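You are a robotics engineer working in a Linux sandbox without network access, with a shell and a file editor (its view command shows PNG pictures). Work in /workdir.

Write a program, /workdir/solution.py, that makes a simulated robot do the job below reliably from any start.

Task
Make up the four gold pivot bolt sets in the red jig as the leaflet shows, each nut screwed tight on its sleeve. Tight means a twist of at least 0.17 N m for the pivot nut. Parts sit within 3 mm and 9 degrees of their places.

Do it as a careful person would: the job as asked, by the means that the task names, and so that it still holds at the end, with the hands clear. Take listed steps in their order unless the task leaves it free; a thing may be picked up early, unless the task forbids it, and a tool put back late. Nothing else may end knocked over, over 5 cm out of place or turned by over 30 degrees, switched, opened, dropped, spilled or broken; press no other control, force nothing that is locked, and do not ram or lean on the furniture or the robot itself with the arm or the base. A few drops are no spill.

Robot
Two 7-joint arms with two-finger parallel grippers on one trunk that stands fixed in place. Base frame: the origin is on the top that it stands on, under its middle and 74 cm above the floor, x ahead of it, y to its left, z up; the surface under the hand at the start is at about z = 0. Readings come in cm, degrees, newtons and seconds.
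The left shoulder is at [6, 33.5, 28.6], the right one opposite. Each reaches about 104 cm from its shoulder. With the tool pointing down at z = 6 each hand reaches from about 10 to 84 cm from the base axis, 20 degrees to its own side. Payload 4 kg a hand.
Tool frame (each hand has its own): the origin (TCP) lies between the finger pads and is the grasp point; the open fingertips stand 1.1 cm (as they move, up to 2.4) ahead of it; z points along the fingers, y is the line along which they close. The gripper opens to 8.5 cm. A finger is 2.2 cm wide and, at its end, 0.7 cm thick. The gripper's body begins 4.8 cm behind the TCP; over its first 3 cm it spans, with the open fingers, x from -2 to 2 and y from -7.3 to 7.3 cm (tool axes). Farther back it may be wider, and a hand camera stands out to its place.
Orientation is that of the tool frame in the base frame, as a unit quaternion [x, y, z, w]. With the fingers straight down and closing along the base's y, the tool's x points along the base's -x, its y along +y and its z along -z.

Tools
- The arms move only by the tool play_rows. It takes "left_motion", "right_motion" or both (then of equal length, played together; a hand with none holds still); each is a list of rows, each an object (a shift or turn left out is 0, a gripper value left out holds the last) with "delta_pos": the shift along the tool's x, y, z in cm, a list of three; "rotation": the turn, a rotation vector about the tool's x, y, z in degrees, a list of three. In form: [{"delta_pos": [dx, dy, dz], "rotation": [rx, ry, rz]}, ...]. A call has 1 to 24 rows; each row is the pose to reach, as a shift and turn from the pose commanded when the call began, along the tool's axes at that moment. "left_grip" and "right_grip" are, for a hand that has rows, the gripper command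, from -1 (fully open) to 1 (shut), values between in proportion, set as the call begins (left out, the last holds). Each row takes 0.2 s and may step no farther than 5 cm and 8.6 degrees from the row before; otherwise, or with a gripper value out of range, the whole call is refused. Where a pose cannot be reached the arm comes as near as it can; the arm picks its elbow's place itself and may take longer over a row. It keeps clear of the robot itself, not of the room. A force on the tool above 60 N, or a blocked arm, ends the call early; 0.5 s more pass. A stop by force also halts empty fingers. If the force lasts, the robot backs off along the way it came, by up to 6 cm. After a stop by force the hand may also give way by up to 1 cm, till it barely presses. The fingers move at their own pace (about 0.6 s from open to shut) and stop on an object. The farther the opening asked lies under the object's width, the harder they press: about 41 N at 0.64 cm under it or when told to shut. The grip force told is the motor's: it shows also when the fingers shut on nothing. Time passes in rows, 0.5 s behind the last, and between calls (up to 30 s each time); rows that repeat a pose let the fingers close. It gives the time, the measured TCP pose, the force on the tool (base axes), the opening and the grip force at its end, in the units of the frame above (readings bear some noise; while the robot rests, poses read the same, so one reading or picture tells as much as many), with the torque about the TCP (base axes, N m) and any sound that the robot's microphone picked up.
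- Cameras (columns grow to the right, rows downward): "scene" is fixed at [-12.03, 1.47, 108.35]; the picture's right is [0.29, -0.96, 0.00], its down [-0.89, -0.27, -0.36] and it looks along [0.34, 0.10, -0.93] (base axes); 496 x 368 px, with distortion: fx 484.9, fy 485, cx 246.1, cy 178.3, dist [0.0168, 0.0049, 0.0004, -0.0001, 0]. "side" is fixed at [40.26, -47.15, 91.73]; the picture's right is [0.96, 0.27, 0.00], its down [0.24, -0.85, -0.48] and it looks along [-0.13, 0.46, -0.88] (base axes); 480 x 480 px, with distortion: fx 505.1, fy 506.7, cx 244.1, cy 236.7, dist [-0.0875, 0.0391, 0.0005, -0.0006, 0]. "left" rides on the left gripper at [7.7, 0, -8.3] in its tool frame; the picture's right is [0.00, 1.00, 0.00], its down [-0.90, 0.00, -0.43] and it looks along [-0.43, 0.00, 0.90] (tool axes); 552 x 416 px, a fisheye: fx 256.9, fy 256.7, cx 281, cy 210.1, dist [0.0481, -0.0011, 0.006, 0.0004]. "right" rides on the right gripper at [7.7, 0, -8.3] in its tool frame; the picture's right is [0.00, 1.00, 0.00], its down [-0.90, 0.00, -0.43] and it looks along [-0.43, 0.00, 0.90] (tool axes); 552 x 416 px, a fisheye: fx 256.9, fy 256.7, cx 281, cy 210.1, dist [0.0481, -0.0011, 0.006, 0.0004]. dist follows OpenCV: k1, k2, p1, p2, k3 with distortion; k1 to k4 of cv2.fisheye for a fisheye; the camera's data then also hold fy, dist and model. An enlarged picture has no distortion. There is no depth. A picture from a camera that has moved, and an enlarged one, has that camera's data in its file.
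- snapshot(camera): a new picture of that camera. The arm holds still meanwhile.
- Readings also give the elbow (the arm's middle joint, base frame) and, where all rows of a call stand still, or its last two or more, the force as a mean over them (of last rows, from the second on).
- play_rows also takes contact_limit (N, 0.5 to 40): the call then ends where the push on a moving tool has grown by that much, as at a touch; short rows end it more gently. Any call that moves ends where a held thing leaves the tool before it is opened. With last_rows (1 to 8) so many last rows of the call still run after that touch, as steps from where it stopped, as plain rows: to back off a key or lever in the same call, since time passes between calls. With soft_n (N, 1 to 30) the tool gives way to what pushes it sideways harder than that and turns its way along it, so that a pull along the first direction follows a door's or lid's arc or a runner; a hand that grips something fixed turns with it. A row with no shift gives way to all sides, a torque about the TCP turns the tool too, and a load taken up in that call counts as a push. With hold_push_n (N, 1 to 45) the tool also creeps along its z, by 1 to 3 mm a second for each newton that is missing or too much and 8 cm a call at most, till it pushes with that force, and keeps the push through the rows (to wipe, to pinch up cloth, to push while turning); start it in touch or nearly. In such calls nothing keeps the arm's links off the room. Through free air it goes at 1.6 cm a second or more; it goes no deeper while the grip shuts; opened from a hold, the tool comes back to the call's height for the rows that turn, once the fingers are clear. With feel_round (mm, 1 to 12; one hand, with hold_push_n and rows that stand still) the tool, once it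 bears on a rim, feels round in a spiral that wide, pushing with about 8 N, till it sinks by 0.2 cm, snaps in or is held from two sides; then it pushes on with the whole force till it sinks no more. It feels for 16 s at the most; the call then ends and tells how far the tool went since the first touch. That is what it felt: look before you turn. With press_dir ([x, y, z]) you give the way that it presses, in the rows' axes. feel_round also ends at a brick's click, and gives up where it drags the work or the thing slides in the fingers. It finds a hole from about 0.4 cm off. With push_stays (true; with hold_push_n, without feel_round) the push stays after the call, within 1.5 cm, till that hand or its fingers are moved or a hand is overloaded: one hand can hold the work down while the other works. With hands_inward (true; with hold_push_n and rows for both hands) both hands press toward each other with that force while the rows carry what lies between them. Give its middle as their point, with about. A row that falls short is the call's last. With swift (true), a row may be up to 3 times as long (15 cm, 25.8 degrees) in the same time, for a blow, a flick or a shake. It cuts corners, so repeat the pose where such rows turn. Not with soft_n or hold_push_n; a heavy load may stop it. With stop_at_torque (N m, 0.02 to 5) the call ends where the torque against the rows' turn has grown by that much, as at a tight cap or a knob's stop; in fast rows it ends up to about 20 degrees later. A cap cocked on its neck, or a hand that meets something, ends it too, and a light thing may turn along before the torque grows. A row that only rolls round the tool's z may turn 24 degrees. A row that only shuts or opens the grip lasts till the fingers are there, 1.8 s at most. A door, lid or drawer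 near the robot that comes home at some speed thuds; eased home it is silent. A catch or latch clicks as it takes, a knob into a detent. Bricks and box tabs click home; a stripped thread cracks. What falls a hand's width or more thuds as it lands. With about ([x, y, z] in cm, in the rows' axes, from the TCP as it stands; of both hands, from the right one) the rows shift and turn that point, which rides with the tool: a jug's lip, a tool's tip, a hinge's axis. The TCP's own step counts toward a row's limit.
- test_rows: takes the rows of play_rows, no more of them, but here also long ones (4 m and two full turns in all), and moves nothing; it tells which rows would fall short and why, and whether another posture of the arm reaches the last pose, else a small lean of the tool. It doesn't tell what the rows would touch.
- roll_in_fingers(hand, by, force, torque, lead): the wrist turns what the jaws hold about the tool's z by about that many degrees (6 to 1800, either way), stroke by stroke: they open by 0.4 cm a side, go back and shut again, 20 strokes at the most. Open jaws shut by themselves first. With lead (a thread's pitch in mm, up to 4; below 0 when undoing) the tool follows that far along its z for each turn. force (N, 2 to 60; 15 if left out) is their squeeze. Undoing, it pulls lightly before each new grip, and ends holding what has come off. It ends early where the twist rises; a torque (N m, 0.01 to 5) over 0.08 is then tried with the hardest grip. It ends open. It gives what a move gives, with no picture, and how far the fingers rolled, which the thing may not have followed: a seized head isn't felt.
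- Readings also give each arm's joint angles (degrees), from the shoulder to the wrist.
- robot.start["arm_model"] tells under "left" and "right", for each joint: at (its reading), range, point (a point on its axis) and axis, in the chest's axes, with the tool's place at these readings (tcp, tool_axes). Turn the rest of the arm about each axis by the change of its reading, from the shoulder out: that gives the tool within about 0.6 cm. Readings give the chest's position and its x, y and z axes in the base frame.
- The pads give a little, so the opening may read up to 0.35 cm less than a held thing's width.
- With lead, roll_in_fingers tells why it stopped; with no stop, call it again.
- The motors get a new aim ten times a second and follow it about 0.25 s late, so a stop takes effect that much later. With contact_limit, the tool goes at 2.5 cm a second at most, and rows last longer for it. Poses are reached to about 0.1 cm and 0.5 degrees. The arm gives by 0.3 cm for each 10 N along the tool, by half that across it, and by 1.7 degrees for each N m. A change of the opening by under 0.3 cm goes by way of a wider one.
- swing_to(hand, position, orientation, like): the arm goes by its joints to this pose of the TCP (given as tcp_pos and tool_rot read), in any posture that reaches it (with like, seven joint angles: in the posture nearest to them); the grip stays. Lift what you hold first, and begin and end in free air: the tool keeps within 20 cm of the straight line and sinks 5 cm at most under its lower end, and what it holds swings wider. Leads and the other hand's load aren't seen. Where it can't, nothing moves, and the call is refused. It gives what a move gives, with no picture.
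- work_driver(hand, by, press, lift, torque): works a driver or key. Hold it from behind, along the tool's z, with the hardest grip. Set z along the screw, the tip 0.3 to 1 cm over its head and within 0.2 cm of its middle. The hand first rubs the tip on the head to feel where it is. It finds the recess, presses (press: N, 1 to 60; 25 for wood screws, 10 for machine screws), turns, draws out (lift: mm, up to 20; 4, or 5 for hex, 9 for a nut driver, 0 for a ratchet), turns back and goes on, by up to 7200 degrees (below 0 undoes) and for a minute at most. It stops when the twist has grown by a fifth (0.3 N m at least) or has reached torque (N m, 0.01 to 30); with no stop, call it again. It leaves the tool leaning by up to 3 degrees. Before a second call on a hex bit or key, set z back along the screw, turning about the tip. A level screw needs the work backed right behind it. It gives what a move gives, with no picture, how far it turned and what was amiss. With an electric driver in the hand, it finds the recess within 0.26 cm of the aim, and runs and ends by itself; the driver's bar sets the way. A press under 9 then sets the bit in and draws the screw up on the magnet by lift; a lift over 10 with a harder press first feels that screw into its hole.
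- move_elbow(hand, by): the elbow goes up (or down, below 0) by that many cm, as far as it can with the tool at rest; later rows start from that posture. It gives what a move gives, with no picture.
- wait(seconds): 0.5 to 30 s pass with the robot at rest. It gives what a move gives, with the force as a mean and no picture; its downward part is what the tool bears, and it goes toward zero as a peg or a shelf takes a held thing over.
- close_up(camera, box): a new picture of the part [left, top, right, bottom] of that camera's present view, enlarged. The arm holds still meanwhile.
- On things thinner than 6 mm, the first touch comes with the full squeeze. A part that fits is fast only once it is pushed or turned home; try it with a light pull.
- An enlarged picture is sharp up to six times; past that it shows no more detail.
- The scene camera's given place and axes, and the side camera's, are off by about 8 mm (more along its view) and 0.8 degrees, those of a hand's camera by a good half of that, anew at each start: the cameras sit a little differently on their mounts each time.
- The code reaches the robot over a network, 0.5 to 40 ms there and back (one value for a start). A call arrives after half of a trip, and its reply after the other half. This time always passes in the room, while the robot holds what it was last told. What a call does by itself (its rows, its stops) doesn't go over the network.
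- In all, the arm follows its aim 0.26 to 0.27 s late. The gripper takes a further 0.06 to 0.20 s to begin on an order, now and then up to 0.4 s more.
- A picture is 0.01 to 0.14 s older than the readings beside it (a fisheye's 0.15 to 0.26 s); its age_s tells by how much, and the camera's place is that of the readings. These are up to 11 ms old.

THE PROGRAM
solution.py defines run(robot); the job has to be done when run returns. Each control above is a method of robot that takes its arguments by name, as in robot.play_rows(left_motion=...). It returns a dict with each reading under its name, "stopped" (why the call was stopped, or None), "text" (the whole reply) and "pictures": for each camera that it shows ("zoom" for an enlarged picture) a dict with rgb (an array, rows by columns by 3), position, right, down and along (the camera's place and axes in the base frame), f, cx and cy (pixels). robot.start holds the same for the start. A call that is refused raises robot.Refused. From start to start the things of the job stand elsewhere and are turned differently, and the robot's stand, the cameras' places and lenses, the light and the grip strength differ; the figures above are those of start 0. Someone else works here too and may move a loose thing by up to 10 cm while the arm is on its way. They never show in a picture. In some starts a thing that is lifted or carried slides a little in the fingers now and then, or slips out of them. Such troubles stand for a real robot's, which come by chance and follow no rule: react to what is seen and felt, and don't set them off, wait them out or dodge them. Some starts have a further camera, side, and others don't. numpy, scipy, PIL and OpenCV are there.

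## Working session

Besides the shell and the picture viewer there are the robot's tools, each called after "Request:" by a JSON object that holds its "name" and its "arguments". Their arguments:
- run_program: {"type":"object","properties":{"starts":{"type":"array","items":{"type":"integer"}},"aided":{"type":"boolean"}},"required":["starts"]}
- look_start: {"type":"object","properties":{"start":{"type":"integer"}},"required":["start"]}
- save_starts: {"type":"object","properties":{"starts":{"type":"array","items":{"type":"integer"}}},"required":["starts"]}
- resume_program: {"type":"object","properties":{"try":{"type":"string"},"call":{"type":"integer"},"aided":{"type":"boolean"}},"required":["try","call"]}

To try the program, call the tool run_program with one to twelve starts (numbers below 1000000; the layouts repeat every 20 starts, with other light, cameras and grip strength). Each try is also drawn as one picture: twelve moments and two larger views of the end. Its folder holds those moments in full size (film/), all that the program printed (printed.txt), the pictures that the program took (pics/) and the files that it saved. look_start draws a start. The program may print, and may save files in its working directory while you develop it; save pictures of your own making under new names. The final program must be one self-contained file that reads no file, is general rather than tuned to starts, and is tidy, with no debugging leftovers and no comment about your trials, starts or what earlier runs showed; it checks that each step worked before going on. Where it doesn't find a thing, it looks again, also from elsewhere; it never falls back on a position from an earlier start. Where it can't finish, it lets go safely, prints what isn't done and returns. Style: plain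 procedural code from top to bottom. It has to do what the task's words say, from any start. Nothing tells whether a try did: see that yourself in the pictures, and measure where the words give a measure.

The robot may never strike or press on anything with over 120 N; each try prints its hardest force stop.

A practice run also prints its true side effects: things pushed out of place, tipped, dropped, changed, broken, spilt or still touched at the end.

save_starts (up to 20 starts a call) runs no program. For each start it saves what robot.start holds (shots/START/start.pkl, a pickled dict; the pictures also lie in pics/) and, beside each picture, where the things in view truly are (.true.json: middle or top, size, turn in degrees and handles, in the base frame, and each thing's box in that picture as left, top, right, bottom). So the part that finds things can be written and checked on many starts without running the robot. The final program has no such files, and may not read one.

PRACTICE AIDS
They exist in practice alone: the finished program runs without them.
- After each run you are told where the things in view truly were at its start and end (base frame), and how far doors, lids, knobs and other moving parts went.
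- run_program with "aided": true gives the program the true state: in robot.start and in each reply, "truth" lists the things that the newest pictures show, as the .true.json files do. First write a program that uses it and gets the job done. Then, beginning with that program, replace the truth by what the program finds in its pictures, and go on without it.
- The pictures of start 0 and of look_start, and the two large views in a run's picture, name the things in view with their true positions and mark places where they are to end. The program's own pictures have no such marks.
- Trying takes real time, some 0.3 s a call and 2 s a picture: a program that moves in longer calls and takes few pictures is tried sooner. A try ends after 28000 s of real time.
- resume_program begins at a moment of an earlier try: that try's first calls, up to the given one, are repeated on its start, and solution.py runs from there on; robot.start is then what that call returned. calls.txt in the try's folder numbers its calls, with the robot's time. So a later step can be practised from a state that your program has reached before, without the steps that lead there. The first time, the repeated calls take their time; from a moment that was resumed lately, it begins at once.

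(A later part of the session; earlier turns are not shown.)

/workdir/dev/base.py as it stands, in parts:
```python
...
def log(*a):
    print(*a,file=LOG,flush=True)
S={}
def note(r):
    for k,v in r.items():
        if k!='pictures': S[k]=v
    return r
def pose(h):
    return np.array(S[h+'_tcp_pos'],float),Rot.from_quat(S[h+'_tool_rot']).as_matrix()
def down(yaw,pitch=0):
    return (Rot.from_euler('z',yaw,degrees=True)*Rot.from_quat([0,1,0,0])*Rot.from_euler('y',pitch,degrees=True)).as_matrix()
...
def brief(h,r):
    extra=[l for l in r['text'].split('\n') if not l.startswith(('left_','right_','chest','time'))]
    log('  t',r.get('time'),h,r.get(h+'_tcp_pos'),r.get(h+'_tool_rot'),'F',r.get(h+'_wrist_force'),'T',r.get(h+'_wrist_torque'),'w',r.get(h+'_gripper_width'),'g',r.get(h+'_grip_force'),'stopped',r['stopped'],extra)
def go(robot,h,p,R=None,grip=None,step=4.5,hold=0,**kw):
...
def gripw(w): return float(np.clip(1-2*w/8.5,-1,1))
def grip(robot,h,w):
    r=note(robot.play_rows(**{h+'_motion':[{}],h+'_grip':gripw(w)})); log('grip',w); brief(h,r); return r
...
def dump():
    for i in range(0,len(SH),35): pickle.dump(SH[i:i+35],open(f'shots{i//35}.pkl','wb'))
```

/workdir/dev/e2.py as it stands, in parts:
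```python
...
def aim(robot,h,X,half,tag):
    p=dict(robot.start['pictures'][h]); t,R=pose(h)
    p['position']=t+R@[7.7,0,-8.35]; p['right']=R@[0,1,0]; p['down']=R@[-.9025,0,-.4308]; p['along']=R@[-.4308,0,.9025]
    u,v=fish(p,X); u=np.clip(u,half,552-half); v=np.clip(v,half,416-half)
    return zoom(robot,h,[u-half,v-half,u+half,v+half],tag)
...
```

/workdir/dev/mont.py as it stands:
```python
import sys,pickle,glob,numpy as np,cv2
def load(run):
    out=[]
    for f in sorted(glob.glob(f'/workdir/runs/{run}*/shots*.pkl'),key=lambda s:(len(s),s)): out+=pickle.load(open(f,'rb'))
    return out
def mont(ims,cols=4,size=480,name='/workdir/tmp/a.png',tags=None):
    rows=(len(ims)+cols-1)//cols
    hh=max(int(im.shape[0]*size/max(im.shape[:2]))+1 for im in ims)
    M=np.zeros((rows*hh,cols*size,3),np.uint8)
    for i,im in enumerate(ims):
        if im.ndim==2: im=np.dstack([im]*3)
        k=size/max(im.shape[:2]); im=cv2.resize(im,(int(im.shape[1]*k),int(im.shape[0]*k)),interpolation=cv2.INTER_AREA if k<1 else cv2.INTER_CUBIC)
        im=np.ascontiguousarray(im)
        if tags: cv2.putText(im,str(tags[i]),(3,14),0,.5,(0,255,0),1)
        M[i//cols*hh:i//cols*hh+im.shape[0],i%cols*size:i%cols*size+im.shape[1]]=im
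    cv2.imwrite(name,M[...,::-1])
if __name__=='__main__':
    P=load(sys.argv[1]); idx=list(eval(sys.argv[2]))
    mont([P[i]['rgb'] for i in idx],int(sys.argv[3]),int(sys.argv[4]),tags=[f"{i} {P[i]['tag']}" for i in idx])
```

```bash
cd /workdir; cut -c1-75 runs/004_start0/log.txt | head -32; cat > dev/ba.py <<'E'
import sys; sys.path.insert(0,'/workdir/dev')
from mont import *
from scipy.spatial.transform import Rotation as Rot
from scipy.optimize import least_squares
np.set_printoptions(suppress=True,linewidth=200)
Z=load('004')
def cam(p,x):
    x=x[:6] if p['hand']=='right' else x[6:12]
    C=np.array([p['right'],p['down'],p['along']]).T
    return p['position']+C@x[:3], C@Rot.from_rotvec(x[3:6],degrees=True).as_matrix()
def proj(p,x,X):
    c,C=cam(p,x); q=(X-c)@C
    return q[...,:2]/q[...,2:]*p['f']+[p['cx'],p['cy']]
def back(p,x,uv,z):
    c,C=cam(p,x); d=np.c_[(uv-[p['cx'],p['cy']])/p['f'],np.ones(len(uv))]@C.T
    return c+d*((z-c[2])/d[:,2])[:,None]
res=.03
gx,gy=np.meshgrid(np.arange(36,22,-res),np.arange(26,-10,-res),indexing='ij')
def ortho(p,x,z):
    uv=proj(p,x,np.dstack([gx,gy,gx*0+z])).astype(np.float32)
    return cv2.remap(p['rgb'],uv[...,0],uv[...,1],cv2.INTER_CUBIC),uv
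if __name__=='__main__':
  x=np.zeros(12); z=.8
  for it in range(3):
    O=[ortho(p,x,z) for p in Z]
    G=[o[0][...,1].astype(np.float32) for o in O]
    obs=[];a=0
    im=O[a][0].astype(float); red=(im[...,0]>1.8*im[...,1])&(im[...,0]>60)
    redf=cv2.blur(red.astype(np.float32),(61,61))
    m=((redf>.55)&(im[...,2]>170)).astype(np.uint8)
    pts=cv2.goodFeaturesToTrack(G[a],16,.1,35,mask=m)[:,0].astype(int)
    X0=np.array([[gx[v,u],gy[v,u]] for u,v in pts])
    for b in range(len(Z)):
        ks=[];uvs=[]
        for k,(u,v) in enumerate(pts):
            r=70 if it==0 else 8; hw,hh=(60,18) if it==0 else (25,18)
            T=G[a][v-hh:v+hh+1,u-hw:u+hw+1]; W=G[b][v-hh-r:v+hh+r+1,u-hw-r:u+hw+r+1]
            c=cv2.matchTemplate(W,T,cv2.TM_CCOEFF_NORMED); j,i=np.unravel_index(c.argmax(),c.shape)
            if c.max()<(.8 if it==0 else .95) or not(0<i<c.shape[1]-1 and 0<j<c.shape[0]-1): continue
            di=.5*(c[j,i-1]-c[j,i+1])/(c[j,i-1]-2*c[j,i]+c[j,i+1]); dj=.5*(c[j-1,i]-c[j+1,i])/(c[j-1,i]-2*c[j,i]+c[j+1,i])
            Xb=np.array([gx[v,u],gy[v,u],z])-res*np.array([j+dj-r,i+di-r,0])
            ks.append(k); uvs.append(proj(Z[b],x,Xb))
        obs.append((ks,np.array(uvs)))
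    def g(v):
        X=v[13:].reshape(-1,2)
        return [back(Z[b],v,uv,v[12])[:,:2]-X[ks] for b,(ks,uv) in enumerate(obs)]
    s=least_squares(lambda v:np.concatenate(g(v)).ravel(),np.r_[x,z,X0.ravel()],loss='soft_l1',f_scale=.02); x,z=s.x[:12],s.x[12]
    print(s.x[:13].round(3),np.abs(s.fun).mean())
  for b,e in enumerate(g(s.x)): print(b,len(e),e.mean(0).round(3),e.std(0).round(3))
  np.save('tmp/cal0.npy',s.x[:13])
  O=[ortho(p,x,z)[0] for p in Z]
  cv2.imwrite('tmp/a.png',np.vstack([O[4],O[3]])[...,::-1])
E
python3 dev/ba.py
```

```text
go [29.7  7.5 19.7] {}
  t 1.4 right [29.76, 7.47, 19.82] [0.0, 1.0, -0.001, 0.001] F [-0.1, -0.7,
  t 2.4 right [29.76, 7.46, 19.82] [0.0, 1.0, 0.0, 0.0] F [-0.7, 0.2, 0.4] 
  t 3.4 right [29.77, 7.46, 19.81] [0.0, 1.0, 0.0, 0.0] F [-0.9, -0.1, 0.0]
go [29.7 14.5 13.7] {}
  t 4.7 right [29.72, 14.62, 13.57] [0.0, 1.0, -0.001, 0.0] F [-0.1, 0.4, 0
  t 5.7 right [29.74, 14.58, 13.61] [0.0, 1.0, 0.0, 0.0] F [0.9, 0.0, 0.1] 
  t 6.7 right [29.74, 14.58, 13.59] [0.0, 1.0, 0.0, 0.0] F [-0.3, -0.1, -0.
go [29.7  0.5 13.7] {}
  t 8.1 right [29.53, 0.46, 13.81] [0.0, 1.0, 0.002, 0.0] F [0.1, 0.5, 0.8]
  t 9.1 right [29.54, 0.48, 13.82] [0.0, 1.0, 0.0, 0.0] F [-0.6, -0.9, -1.0
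  t 10.1 right [29.53, 0.48, 13.81] [0.0, 1.0, 0.0, 0.0] F [0.7, 0.4, 0.1] 
go [23.7  7.5 13.7] {}
  t 11.2 right [23.76, 7.49, 13.53] [0.0, 1.0, -0.001, 0.001] F [0.0, -0.1,
  t 12.2 right [23.75, 7.47, 13.6] [0.0, 1.0, 0.0, 0.0] F [0.2, -1.0, 0.6] 
  t 13.2 right [23.75, 7.46, 13.6] [0.0, 1.0, 0.0, 0.0] F [-0.2, 0.2, 1.1] 
go [35.7  7.5 13.7] {}
  t 14.5 right [35.78, 7.51, 13.62] [0.0, 1.0, 0.0, -0.001] F [-0.2, 0.7, 0
  t 15.6 right [35.73, 7.53, 13.65] [0.0, 1.0, 0.0, 0.0] F [0.2, 1.0, -0.3]
  t 16.6 right [35.71, 7.51, 13.65] [0.0, 1.0, 0.0, 0.0] F [0.9, 0.8, 0.7] 
go [29.95  5.6  15.7 ] {}
  t 18.5 right [29.98, 5.62, 15.73] [0.423, 0.906, 0.0, -0.003] F [-0.2, 0.
  t 19.5 right [30.0, 5.61, 15.71] [0.422, 0.907, 0.001, -0.003] F [-0.8, -
  t 20.6 right [30.0, 5.61, 15.72] [0.422, 0.907, 0.001, -0.003] F [-0.4, -
go [26.66  5.92 15.7 ] {}
  t 22.5 right [26.61, 5.92, 15.64] [0.767, 0.642, -0.001, 0.003] F [-0.4, 
  t 23.5 right [26.63, 5.91, 15.65] [0.766, 0.643, 0.0, 0.002] F [1.0, -0.6
  t 24.5 right [26.63, 5.91, 15.65] [0.766, 0.643, 0.0, 0.002] F [0.0, -0.5
go [25.33  7.65 17.7 ] {}
  t 26.5 right [25.31, 7.62, 17.77] [0.967, 0.256, 0.0, -0.001] F [-0.3, 0.
  t 27.5 right [25.35, 7.61, 17.78] [0.966, 0.257, 0.0, -0.001] F [0.3, 0.0
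  t 28.5 right [25.35, 7.61, 17.77] [0.966, 0.257, 0.0, -0.001] F [0.4, 0.0
[ 0.405 -0.108 -0.701 -0.004  0.253  0.112  0.036  0.047 -0.431  0.096 -0.395 -0.22   0.92 ] 0.012269076227126677
[ 0.39  -0.109 -0.702 -0.006  0.286  0.117  0.035  0.047 -0.43   0.098 -0.399 -0.198  0.925] 0.01206970013194679
[ 0.389 -0.107 -0.7   -0.002  0.287  0.117  0.036  0.047 -0.429  0.098 -0.4   -0.2    0.924] 0.012024894545630766
0 8 [ 0.001 -0.036] [0.005 0.008]
1 6 [-0.002  0.   ] [0.002 0.003]
2 7 [ 0.002 -0.01 ] [0.003 0.004]
3 8 [0.009 0.007] [0.017 0.004]
4 6 [-0.011 -0.037] [0.    0.004]
5 8 [-0.008  0.025] [0.003 0.008]
6 7 [0.026 0.004] [0.006 0.005]
7 8 [ 0.01 -0.  ] [0.017 0.006]
8 6 [-0.003 -0.004] [0.008 0.004]
9 8 [-0.001  0.018] [0.002 0.005]
10 8 [0.019 0.002] [0.01  0.005]
11 8 [0.011 0.005] [0.003 0.013]
12 8 [ 0.003 -0.007] [0.002 0.002]
13 7 [ 0.    -0.012] [0.001 0.012]
14 6 [-0.011  0.003] [0.002 0.01 ]
15 7 [ 0.005 -0.006] [0.017 0.007]
16 7 [0.012 0.003] [0.011 0.004]
17 8 [-0.011 -0.002] [0.006 0.005]
18 8 [0.003 0.016] [0.003 0.007]
19 8 [-0.013  0.019] [0.005 0.005]
20 8 [-0.008  0.021] [0.008 0.014]
21 7 [ 0.009 -0.   ] [0.001 0.008]
22 8 [-0.033 -0.02 ] [0.006 0.003]
23 8 [-0.009 -0.015] [0.002 0.009]
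```

View /workdir/tmp/a.png

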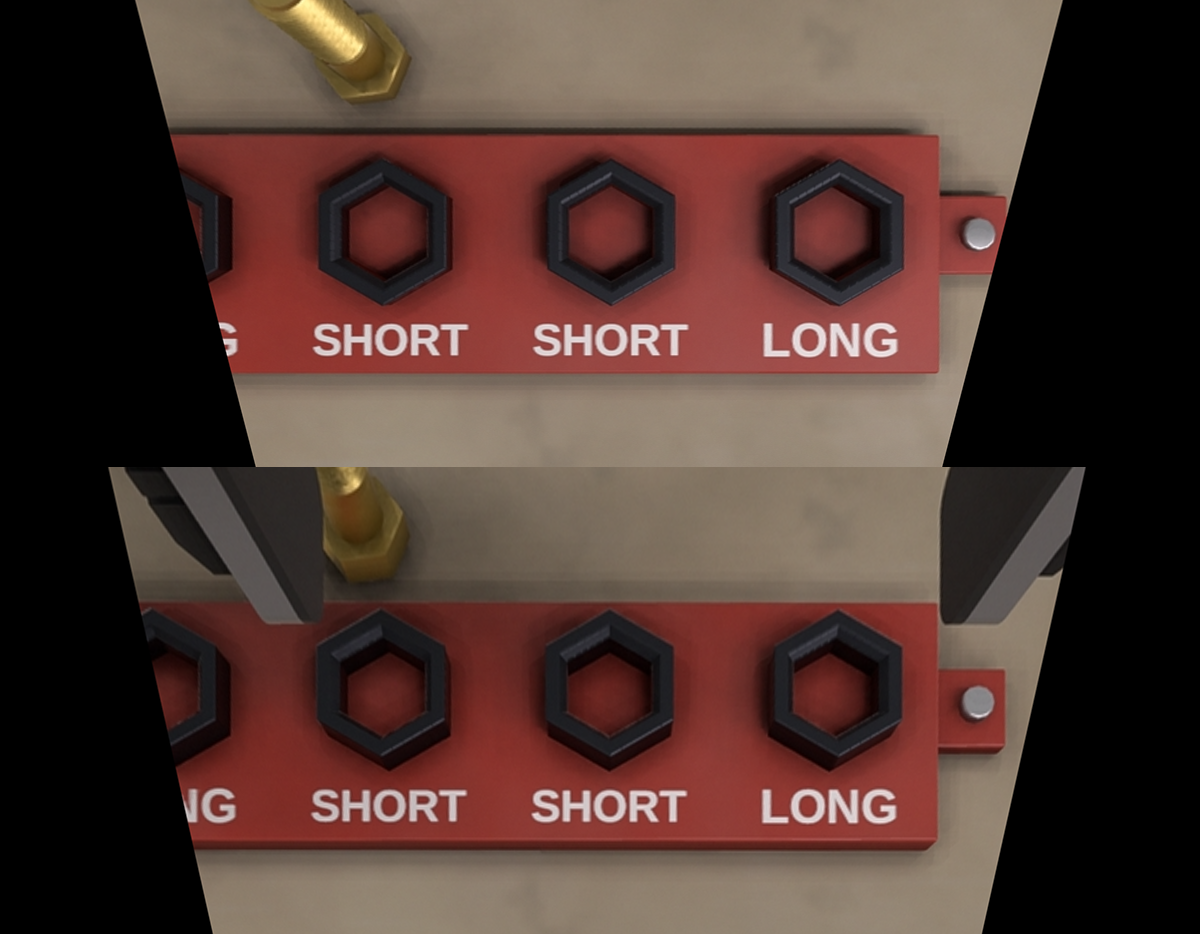

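```bash
cd /workdir; cat > dev/jigfit.py <<'E'
import sys; sys.path.insert(0,'/workdir/dev')
from ba import *
from scipy.ndimage import map_coordinates, gaussian_filter1d
def ring(r,z,n=40,at=(0,0)):
    a=np.arange(n)*2*np.pi/n
    return np.c_[at[0]+r*np.cos(a),at[1]+r*np.sin(a),np.full(n,z)]
def hexa(af,z,at=(0,0)): return ring(af/3**.5,z,6,at)
def model(d):
    pitch,afo,afi,zp,zc,x0,x1,hl=d
    out=[]
    for k in range(4):
        at=(0,(k-1.5)*pitch)
        out.append(('hull',-1,np.vstack([hexa(afo,zp,at),hexa(afo,zc,at)])))
        out.append(('hole',1,np.vstack([hexa(afi,zp,at),hexa(afi,zc-.15,at)])))
    out.append(('top',1,np.array([[x0,-hl,zp],[x1,-hl,zp],[x1,hl,zp],[x0,hl,zp]])))
    return out
def place(V,j):
    return V@Rot.from_euler('z',j[2],degrees=True).as_matrix().T+[j[0],j[1],0]
v=np.r_[np.load('tmp/cal0.npy')[:12],29.04,11.1,0,6.8,3.7,2.5,.9,1.7,-4.2,2.9,13.3,0]
for it,rng in enumerate([6,4,3,2]):
    obs=[]
    for p in Z:
        im=p['rgb'].astype(np.float32); F=im[...,0]-1.13*im[...,1]
        I=[];Jx=[];T=[];N=[];SG=[];off=0
        for kind,sg,V in model(v[15:23]):
            uv=proj(p,v,place(V,v[12:15])); c=uv.mean(0)
            if kind=='hole': segs=[(a+o,(a+1)%6+o,uv[6-o:12-o]) for o in(0,6) for a in range(6)]
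            else:
                h=cv2.convexHull(uv.astype(np.float32),returnPoints=False)[:,0]; segs=[(a,b,None) for a,b in zip(h,np.roll(h,-1))]
            for a,b,poly in segs:
                L=np.linalg.norm(uv[b]-uv[a]); n=np.array([uv[b,1]-uv[a,1],uv[a,0]-uv[b,0]])/L
                if n@(uv[a]-c)<0:n=-n
                for t in np.arange(4,L-4,5)/L:
                    q=uv[a]+(uv[b]-uv[a])*t
                    if poly is not None and cv2.pointPolygonTest(poly.astype(np.float32),tuple(q),False)<0: continue
                    I.append(a+off);Jx.append(b+off);T.append(t);N.append(n*sg);SG.append(kind!='top')
            off+=len(V)
        I,Jx,T,N,SG=map(np.array,(I,Jx,T,N,SG))
        V=place(np.vstack([m[2] for m in model(v[15:23])]),v[12:15])
        uv=proj(p,v,V[I]+(V[Jx]-V[I])*T[:,None])
        s=np.arange(-rng-2,rng+2.01,.25); Q=uv[:,None]+N[:,None]*s[None,:,None]
        ok=((Q>1)&(Q<550)).all((1,2))
        g=-gaussian_filter1d(map_coordinates(F,[Q[...,1],Q[...,0]],order=1),3,axis=1,order=1)[:,8:-8]; k=g.argmax(1)
        ok&=(g.max(1)>1.2)&(k>0)&(k<g.shape[1]-1)
        obs.append((p,I[ok],Jx[ok],T[ok],N[ok],SG[ok],(uv+N*s[8:-8][k][:,None])[ok]))
    def f(v):
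        V=place(np.vstack([m[2] for m in model(v[15:23])]),v[12:15])
        return np.concatenate([((proj(p,v,V[I]+(V[J]-V[I])*T[:,None])-U)*N).sum(1)+v[23]*SG*0 for p,I,J,T,N,SG,U in obs])
    s=least_squares(f,v,loss='cauchy',f_scale=.7); v=s.x
    print(v.round(3),np.median(np.abs(s.fun)),len(s.fun))
np.save('tmp/cal0b.npy',v)
E
python3 dev/jigfit.py; python3 - <<'E'
import sys; sys.path.insert(0,'/workdir/dev')
from mont import *
mont([pickle.load(open(f'/workdir/shots/{s}/start.pkl','rb'))['pictures']['right' if s%2 else 'left']['rgb'][:280] for s in range(20)],4,500,tags=list(range(20)))
E
```

```text
[ 0.392 -0.054 -0.654  0.155  0.277  0.117  0.066  0.038 -0.411  0.095 -0.483 -0.193 29.028 11.04  -0.019  6.627  3.658  2.568  0.788  1.724 -4.232  2.969 13.213  0.   ] 0.36401140357802686 10936
[ 0.397 -0.05  -0.655  0.162  0.266  0.11   0.069  0.045 -0.412  0.111 -0.492 -0.204 29.025 11.037 -0.013  6.618  3.666  2.565  0.79   1.728 -4.23   2.972 13.21   0.   ] 0.2850354855261367 10986
[ 0.401 -0.055 -0.66   0.142  0.255  0.109  0.073  0.04  -0.415  0.094 -0.501 -0.204 29.022 11.034 -0.018  6.613  3.671  2.555  0.806  1.735 -4.224  2.973 13.204  0.   ] 0.2783379920492557 10888
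[ 0.406 -0.052 -0.666  0.142  0.244  0.107  0.075  0.051 -0.419  0.111 -0.506 -0.207 29.021 11.033 -0.019  6.61   3.677  2.544  0.814  1.738 -4.221  2.974 13.202  0.   ] 0.2620934066212697 10500
```

View /workdir/tmp/a.png

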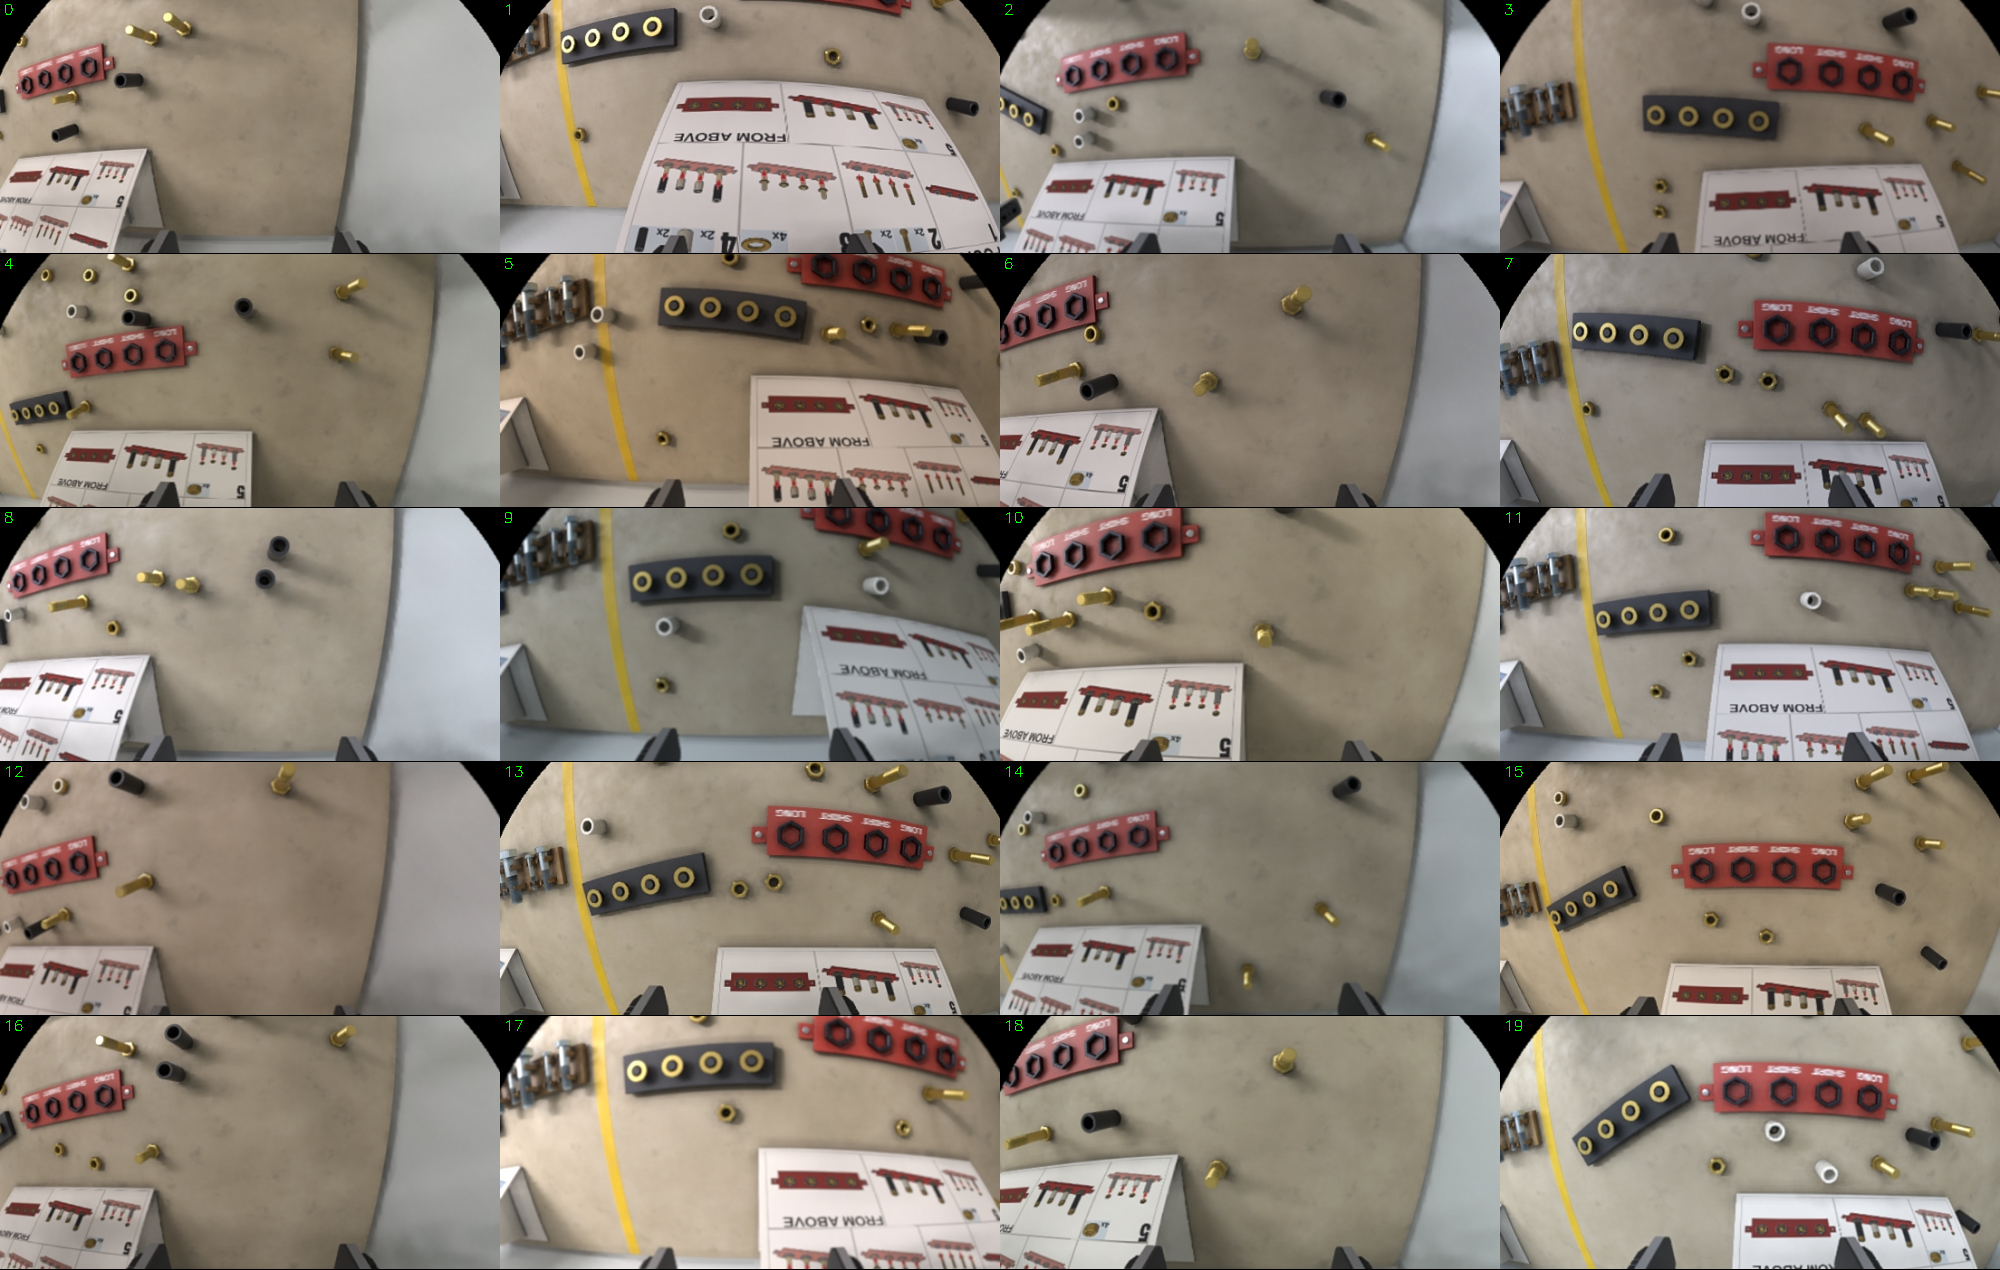

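```bash
cd /workdir; sed -n '1,/^def run/p' dev/e2.py | head -n -1 >> dev/base.py; cat >> dev/base.py <<'E'
def fine(robot,h,p,R,n=3):
    for k in range(n):
        go(robot,h,p,R,hold=2)
def pick(robot,h,xy,yaw,z,w,tag):
    R=down(yaw); p,_=pose(h)
    go(robot,h,[p[0],p[1],max(p[2],16)])
    go(robot,h,[*xy,16],R,grip=gripw(w+1.6))
    fine(robot,h,[*xy,z],R,2)
    grip(robot,h,0)
    go(robot,h,[*xy,z+11.5],R)
    t,R=pose(h); aim(robot,h,t+R@[0,0,2.5],70,tag)
E
cat > dev/e3.py <<'E'
def run(robot):
    note(robot.start); h='right'
    P=np.array([29.02,11.03-3.3])
    pick(robot,h,(34.3,15.2),-22,5.5,1.6,'bolt')
    R=down(0)
    go(robot,h,[*P,17],R); fine(robot,h,[*P,5.5+2.1],R)
    aim(robot,h,[*P,3],60,'bolt above')
    go(robot,h,[*P,5.5+.5],R,step=.2,contact_limit=5)
    aim(robot,h,[*P,3],60,'bolt in')
    grip(robot,h,3.2)
    pick(robot,h,(30.3,-14.0),-60,2.75+1.8,3.0,'washer')
    go(robot,h,[*P,16],R); fine(robot,h,[*P,7.3+1.95+.4],R)
    aim(robot,h,[*P,7.3],50,'washer above')
    go(robot,h,[*P,4.4],R,step=.3,contact_limit=4)
    aim(robot,h,[*P,3],60,'washer in')
    grip(robot,h,4)
    aim(robot,h,[*P,3],60,'washer in')
    pick(robot,h,(47.2,-27.8),0,4.0,2.6,'sleeve')
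    go(robot,h,[*P,16],R); fine(robot,h,[*P,7.3+4+.4],R)
    aim(robot,h,[*P,8],60,'sleeve above')
    go(robot,h,[*P,4+1.9],R,step=.3,contact_limit=4)
    grip(robot,h,4)
    aim(robot,h,[*P,4],70,'sleeve in')
    pick(robot,h,(39.2,-17.4),21,2.6,2.4,'nut')
    go(robot,h,[*P,14],R); fine(robot,h,[*P,7.3+2.6+.4],R)
    aim(robot,h,[*P,8],50,'nut above')
    go(robot,h,[*P,7.3+2.6-.6],R,step=.1,contact_limit=4)
    aim(robot,h,[*P,8],50,'nut on')
    for k in range(3):
        r=note(robot.roll_in_fingers(hand=h,by=[360,1800,1800][k],lead=2,torque=.25)); log('roll'); brief(h,r); log(S['right_joint angles'])
        aim(robot,h,[*P,7],50,'rolled')
    t,R=pose(h); go(robot,h,t+[0,0,5])
    aim(robot,h,[*P,5],50,'end')
    dump()
E
cat dev/base.py dev/e3.py > solution.py
```

```text
(no output)
```

Request:
{"name": "run_program", "arguments": {"starts": [0], "aided": true}}

```text
start 0: the program ran to its end; ended at 232 s after 68 calls; force stops 0; side effects: none; picture: runs/005_start0/film.png
truly, at the start (base frame, cm): long pivot bolt middle [25.8, 35.0, 4.5], turned 147.0 degrees; pivot washer middle [30.3, -14.0, 2.8], turned -99.0 degrees; black sleeve middle [33.2, 31.3, 3.2], turned -73.0 degrees; short pivot bolt middle [34.3, 15.2, 3.3], turned -52.0 degrees; pivot washer middle [29.4, -19.3, 2.8], turned -99.0 degrees; white sleeve middle [6.7, -11.6, 1.9], turned 88.0 degrees; short pivot bolt middle [14.8, 28.1, 3.3], turned -132.0 degrees; pivot washer middle [28.6, -24.7, 2.8], turned -99.0 degrees; white sleeve middle [47.2, -27.8, 1.9], turned -70.0 degrees; long pivot bolt middle [24.9, 41.2, 4.5], turned -46.0 degrees; pivot washer middle [27.7, -30.0, 2.8], turned -99.0 degrees; black sleeve middle [41.4, 13.6, 3.2],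 turned 107.0 degrees; pivot nut middle [15.1, -9.6, 0.7], turned -172.0 degrees; pivot nut middle [39.2, -17.4, 0.7], turned 51.0 degrees; pivot nut middle [18.2, 0.2, 0.7], turned -165.0 degrees; pivot nut middle [8.5, -23.6, 0.7], turned -29.0 degrees
truly, at the end (base frame, cm): long pivot bolt middle [25.8, 35.0, 4.5], turned 147.0 degrees; pivot washer middle [29.1, 7.7, 2.0], turned -45.0 degrees; black sleeve middle [33.2, 31.3, 3.2], turned -73.0 degrees; short pivot bolt middle [29.0, 7.7, 4.1], turned -33.0 degrees; pivot washer middle [29.4, -19.4, 2.8], turned -99.0 degrees; white sleeve middle [6.7, -11.6, 1.9], turned 88.0 degrees; short pivot bolt middle [14.8, 28.1, 3.3], turned -132.0 degrees; pivot washer middle [28.6, -24.7, 2.8], turned -99.0 degrees; white sleeve middle [29.0, 7.7, 4.0], turned -72.0 degrees; long pivot bolt middle [24.9, 41.2, 4.5], turned -46.0 degrees; pivot washer middle [27.7, -30.0, 2.8], turned -99.0 degrees; black sleeve middle [41.4, 13.6, 3.2], turned 107.0 degrees; pivot nut middle [15.1, -9.6, 0.7], turned -172.0 degrees; pivot nut middle [29.0, 7.7, 6.6], turned 60.0 degrees; pivot nut middle [18.2, 0.2, 0.7], turned -165.0 degrees; pivot nut middle [8.5, -23.6, 0.7], turned -29.0 degrees
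```

```bash
cd /workdir; sed -e 's/"right joints allow[^"]*"//' -e 's/stopped None//' -e 's/ right / /' -e 's/, /,/g' runs/005_start0/log.txt | tr '\n' '~' | sed 's/~  t/ t/g' | tr '~' '\n';  python3 dev/mont.py 005 "range(17)" 6 320
```

```text
go [37.57  1.66 32.02] {} t 1.3 [37.57,1.67,32.02] [0.0,1.0,0.0,0.0] F [0.0,-0.8,1.0] T [0.0,0.03,0.01] w 8.5 g 0.1  []
go [34.3 15.2 16. ] {} t 3.5 [34.33,15.06,16.03] [0.19,0.982,-0.003,-0.001] F [0.7,-0.3,-0.3] T [-0.02,-0.01,0.01] w 3.14 g 0.0  []
go [34.3 15.2  5.5] {} t 5.1 [34.34,15.32,5.61] [0.19,0.982,0.001,0.001] F [-0.2,0.5,-0.1] T [-0.03,0.01,-0.02] w 3.14 g 0.0  []
go [34.3 15.2  5.5] {} t 7.0 [34.23,15.29,5.4] [0.19,0.982,0.001,0.001] F [-0.5,0.1,1.0] T [0.0,0.02,0.01] w 3.14 g 0.1  []
grip 0 t 8.1 [34.24,15.31,5.4] [0.194,0.981,0.001,0.001] F [0.5,0.6,0.1] T [-0.01,-0.04,0.03] w 1.56 g 40.6  []
go [34.3 15.2 17. ] {} t 9.2 [34.37,15.17,16.94] [0.19,0.982,0.0,-0.002] F [0.3,-0.6,-1.9] T [0.03,0.0,0.01] w 1.56 g 40.2  []
go [29.02  7.73 17.  ] {} t 10.5 [28.94,7.56,17.0] [-0.003,1.0,0.003,0.002] F [-0.5,0.3,-1.1] T [0.01,0.0,0.02] w 1.56 g 40.5  []
go [29.02  7.73  7.6 ] {} t 12.0 [29.05,7.78,7.64] [0.002,1.0,-0.002,-0.001] F [-0.4,0.1,-1.3] T [0.01,-0.01,-0.04] w 1.56 g 41.3  []
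go [29.02  7.73  7.6 ] {} t 13.2 [29.04,7.78,7.6] [0.002,1.0,-0.002,0.0] F [-0.6,0.2,-0.6] T [0.0,-0.01,0.02] w 1.56 g 40.3  []
go [29.02  7.73  7.6 ] {} t 14.3 [29.03,7.73,7.64] [-0.003,1.0,0.003,-0.002] F [0.1,-0.5,-2.0] T [0.02,0.0,-0.01] w 1.56 g 40.3  []
go [29.02  7.73  6.  ] {'contact_limit': 5} t 16.3 [28.99,7.72,6.84] [0.002,1.0,-0.002,0.002] F [-1.1,-0.5,1.1] T [0.01,0.06,0.02] w 1.56 g 40.3 stopped stopped in row 7 (right hand): the force on the tool changed by as much as was asked; the commanded pose now lies on the row's line,as far along as the tool got [,"stopped in row 7 (right hand): the force on the tool changed by as much as was asked; the commanded pose now lies on the row's line,as far along as the tool got"]
grip 3.2 t 17.2 [29.0,7.72,6.84] [0.002,1.0,-0.002,0.002] F [0.0,-0.1,0.5] T [0.02,-0.01,-0.01] w 3.24 g 0.1  []
go [29.    7.72 16.  ] {} t 18.5 [29.07,7.67,15.91] [0.002,1.0,-0.001,0.003] F [0.1,-0.4,-0.8] T [-0.04,0.01,-0.04] w 3.24 g 0.0  []
go [ 30.3 -14.   16. ] {} t 20.6 [30.29,-14.06,16.01] [0.5,0.866,0.0,-0.002] F [0.0,0.3,-0.4] T [0.03,-0.02,0.01] w 4.65 g 0.0  []
go [ 30.3  -14.     4.55] {} t 22.1 [30.3,-13.96,4.5] [0.498,0.867,0.0,0.002] F [0.7,-0.2,0.1] T [0.01,0.0,0.01] w 4.65 g 0.2  []
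go [ 30.3  -14.     4.55] {} t 23.2 [30.29,-13.95,4.51] [0.498,0.867,0.0,0.002] F [-0.5,-0.8,-0.1] T [0.02,0.01,0.02] w 4.65 g 0.0  []
grip 0 t 24.4 [30.29,-14.03,4.59] [0.502,0.865,0.002,-0.002] F [0.4,0.1,-0.2] T [0.01,-0.01,-0.03] w 2.98 g 40.8  []
go [ 30.3  -14.    16.05] {} t 25.5 [30.42,-13.95,16.06] [0.498,0.867,-0.001,0.002] F [0.2,0.3,0.5] T [-0.02,0.02,-0.02] w 2.98 g 40.5  []
go [29.02  7.73 16.  ] {} t 27.8 [28.99,7.73,15.94] [0.002,1.0,0.002,-0.002] F [0.7,-0.2,1.0] T [-0.01,0.0,0.02] w 2.98 g 40.8  []
go [29.02  7.73  9.65] {} t 29.1 [29.01,7.68,9.69] [-0.003,1.0,-0.001,0.0] F [0.7,-0.3,0.0] T [0.0,0.01,0.0] w 2.98 g 41.0  []
go [29.02  7.73  9.65] {} t 30.2 [29.08,7.82,9.6] [0.003,1.0,-0.001,0.0] F [-0.1,0.6,-0.1] T [-0.02,-0.01,-0.04] w 2.98 g 40.6  []
go [29.02  7.73  9.65] {} t 31.4 [29.02,7.71,9.71] [-0.003,1.0,-0.001,0.0] F [-0.2,0.3,-0.1] T [0.01,-0.03,0.02] w 2.98 g 40.8  []
go [29.02  7.73  4.4 ] {'contact_limit': 4} t 35.5 [28.99,7.73,4.4] [0.003,1.0,-0.001,0.0] F [0.3,-0.5,-0.1] T [0.0,0.0,0.01] w 2.98 g 40.4  []
grip 4 t 36.6 [28.99,7.74,4.38] [0.003,1.0,-0.001,0.0] F [0.1,0.0,-0.2] T [-0.03,0.0,0.0] w 4.02 g 0.0  []
go [28.99  7.74 16.  ] {} t 37.8 [28.98,7.66,16.06] [0.003,1.0,0.0,0.001] F [-0.7,0.0,0.9] T [-0.03,-0.01,0.03] w 4.02 g 0.1  []
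go [ 47.2 -27.8  16. ] {} t 40.9 [47.38,-27.65,15.84] [-0.003,1.0,0.003,0.0] F [0.5,-0.2,-0.6] T [-0.02,0.01,-0.01] w 4.26 g 0.0  []
go [ 47.2 -27.8   4. ] {} t 42.4 [47.09,-27.83,4.0] [0.002,1.0,-0.003,-0.001] F [0.5,0.9,-0.7] T [0.03,0.0,0.02] w 4.26 g 0.2  []
go [ 47.2 -27.8   4. ] {} t 43.5 [47.26,-27.77,4.03] [-0.003,1.0,0.002,-0.002] F [0.2,0.3,-0.2] T [0.0,0.0,-0.01] w 4.26 g 0.1  []
grip 0 t 45.1 [47.26,-27.76,4.02] [-0.003,1.0,0.002,-0.002] F [0.4,-0.7,0.2] T [-0.03,0.01,0.02] w 2.55 g 40.9  []
go [ 47.2 -27.8  15.5] {} t 46.3 [46.99,-27.87,15.44] [0.002,1.0,-0.001,0.003] F [-0.1,0.2,-0.5] T [0.01,-0.01,0.01] w 2.55 g 40.8  []
go [29.02  7.73 16.  ] {} t 49.4 [29.2,7.67,16.03] [0.002,1.0,0.001,0.001] F [0.4,0.2,0.2] T [0.01,-0.03,-0.02] w 2.55 g 40.4  []
go [29.02  7.73 11.7 ] {} t 50.5 [29.02,7.79,11.69] [-0.003,1.0,0.001,-0.002] F [0.1,0.3,-0.2] T [-0.04,0.0,-0.02] w 2.55 g 41.3  []
go [29.02  7.73 11.7 ] {} t 52.4 [29.01,7.78,11.68] [0.002,1.0,-0.003,-0.002] F [-0.9,0.0,0.9] T [-0.03,-0.01,-0.01] w 2.55 g 40.4  []
go [29.02  7.73 11.7 ] {} t 53.5 [29.02,7.67,11.75] [-0.003,1.0,0.002,0.002] F [-0.1,-0.1,-0.1] T [0.02,0.0,0.01] w 2.55 g 41.0  []
go [29.02  7.73  5.9 ] {'contact_limit': 4} t 58.4 [29.0,7.71,6.11] [0.003,1.0,0.001,0.001] F [-0.3,-0.7,0.0] T [0.0,0.04,0.02] w 2.55 g 40.6 stopped stopped in row 20 (right hand): the force on the tool changed by as much as was asked; the commanded pose now lies on the row's line,as far along as the tool got [,"stopped in row 20 (right hand): the force on the tool changed by as much as was asked; the commanded pose now lies on the row's line,as far along as the tool got"]
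grip 4 t 59.3 [28.99,7.71,6.1] [0.002,1.0,0.0,0.001] F [-0.3,0.3,0.3] T [-0.03,-0.02,0.01] w 4.03 g 0.1  []
go [28.99  7.71 16.  ] {} t 60.6 [29.02,7.69,16.04] [0.003,1.0,0.001,0.001] F [-0.8,0.8,0.5] T [0.0,0.02,-0.01] w 4.03 g 0.0  []
go [ 39.2 -17.4  16. ] {} t 62.5 [39.24,-17.47,15.99] [-0.184,0.983,-0.001,0.0] F [-0.6,-0.5,-0.5] T [0.04,-0.02,0.02] w 4.03 g 0.0  []
go [ 39.2 -17.4   2.6] {} t 64.0 [39.14,-17.41,2.62] [-0.183,0.983,-0.002,-0.001] F [-0.4,0.5,0.4] T [0.02,0.03,0.0] w 4.03 g 0.0  []
go [ 39.2 -17.4   2.6] {} t 65.1 [39.24,-17.41,2.6] [-0.182,0.983,0.002,-0.001] F [0.3,0.2,-0.6] T [0.03,-0.01,-0.01] w 4.03 g 0.1  []
grip 0 t 66.3 [39.24,-17.41,2.59] [-0.178,0.984,0.002,-0.001] F [-1.0,0.8,-0.5] T [-0.02,-0.03,0.01] w 2.36 g 40.7  []
go [ 39.2 -17.4  14.1] {} t 67.4 [39.13,-17.32,14.11] [-0.184,0.983,0.001,0.001] F [0.0,-0.4,0.0] T [-0.01,-0.01,0.01] w 2.36 g 41.3  []
go [29.02  7.73 14.  ] {} t 69.3 [28.94,7.77,13.85] [-0.004,1.0,-0.002,0.003] F [0.6,-0.4,-1.2] T [0.04,-0.01,-0.01] w 2.36 g 40.3  []
go [29.02  7.73 10.3 ] {} t 70.5 [28.98,7.77,10.34] [0.002,1.0,0.002,-0.003] F [-0.5,-1.1,0.2] T [-0.01,0.0,-0.01] w 2.36 g 41.3  []
go [29.02  7.73 10.3 ] {} t 71.6 [29.01,7.68,10.33] [0.002,1.0,-0.003,-0.002] F [1.0,-1.1,-0.7] T [0.0,-0.04,0.01] w 2.36 g 41.3  []
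go [29.02  7.73 10.3 ] {} t 72.7 [29.1,7.7,10.33] [0.002,1.0,-0.002,0.003] F [0.3,0.7,0.1] T [0.01,0.03,-0.01] w 2.36 g 40.4  []
go [29.02  7.73  9.3 ] {'contact_limit': 4} t 74.8 [29.02,7.71,9.74] [-0.003,1.0,0.002,0.001] F [-1.0,0.7,0.5] T [0.02,-0.02,0.02] w 2.36 g 40.8 stopped stopped in row 8 (right hand): the force on the tool changed by as much as was asked; the commanded pose now lies on the row's line,as far along as the tool got [,"stopped in row 8 (right hand): the force on the tool changed by as much as was asked; the commanded pose now lies on the row's line,as far along as the tool got"]
roll t 97.1 [29.03,7.66,9.58] [1.0,0.002,0.003,-0.005] F [0.2,0.9,0.1] T [-0.01,-0.02,0.0] w 3.63 g 0.1  ['fingers rolled: 360.0','strokes: 3']
[71.4,35.8,16.6,100.6,-13.7,44.9,-47.9]
roll t 158.8 [29.02,7.69,9.24] [-0.258,0.966,-0.001,0.003] F [0.3,-0.5,-0.1] T [0.03,0.01,0.0] w 3.72 g 0.1  ['fingers rolled: 870.0','strokes: 6']
[91.2,43.5,49.0,101.0,-39.5,54.1,-175.7]
roll t 230.7 [28.91,7.7,8.81] [-0.256,0.967,-0.002,0.002] F [-0.1,-0.4,0.6] T [-0.03,-0.01,0.04] w 3.61 g 0.1  ['fingers rolled: 900.0','strokes: 6']
[91.4,44.2,49.5,101.0,-40.4,54.3,-175.5]
go [28.91  7.7  13.81] {} t 231.7 [28.83,7.75,13.81] [-0.255,0.967,-0.002,0.001] F [-0.6,-0.2,0.1] T [0.0,-0.04,0.02] w 3.61 g 0.0  []
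```

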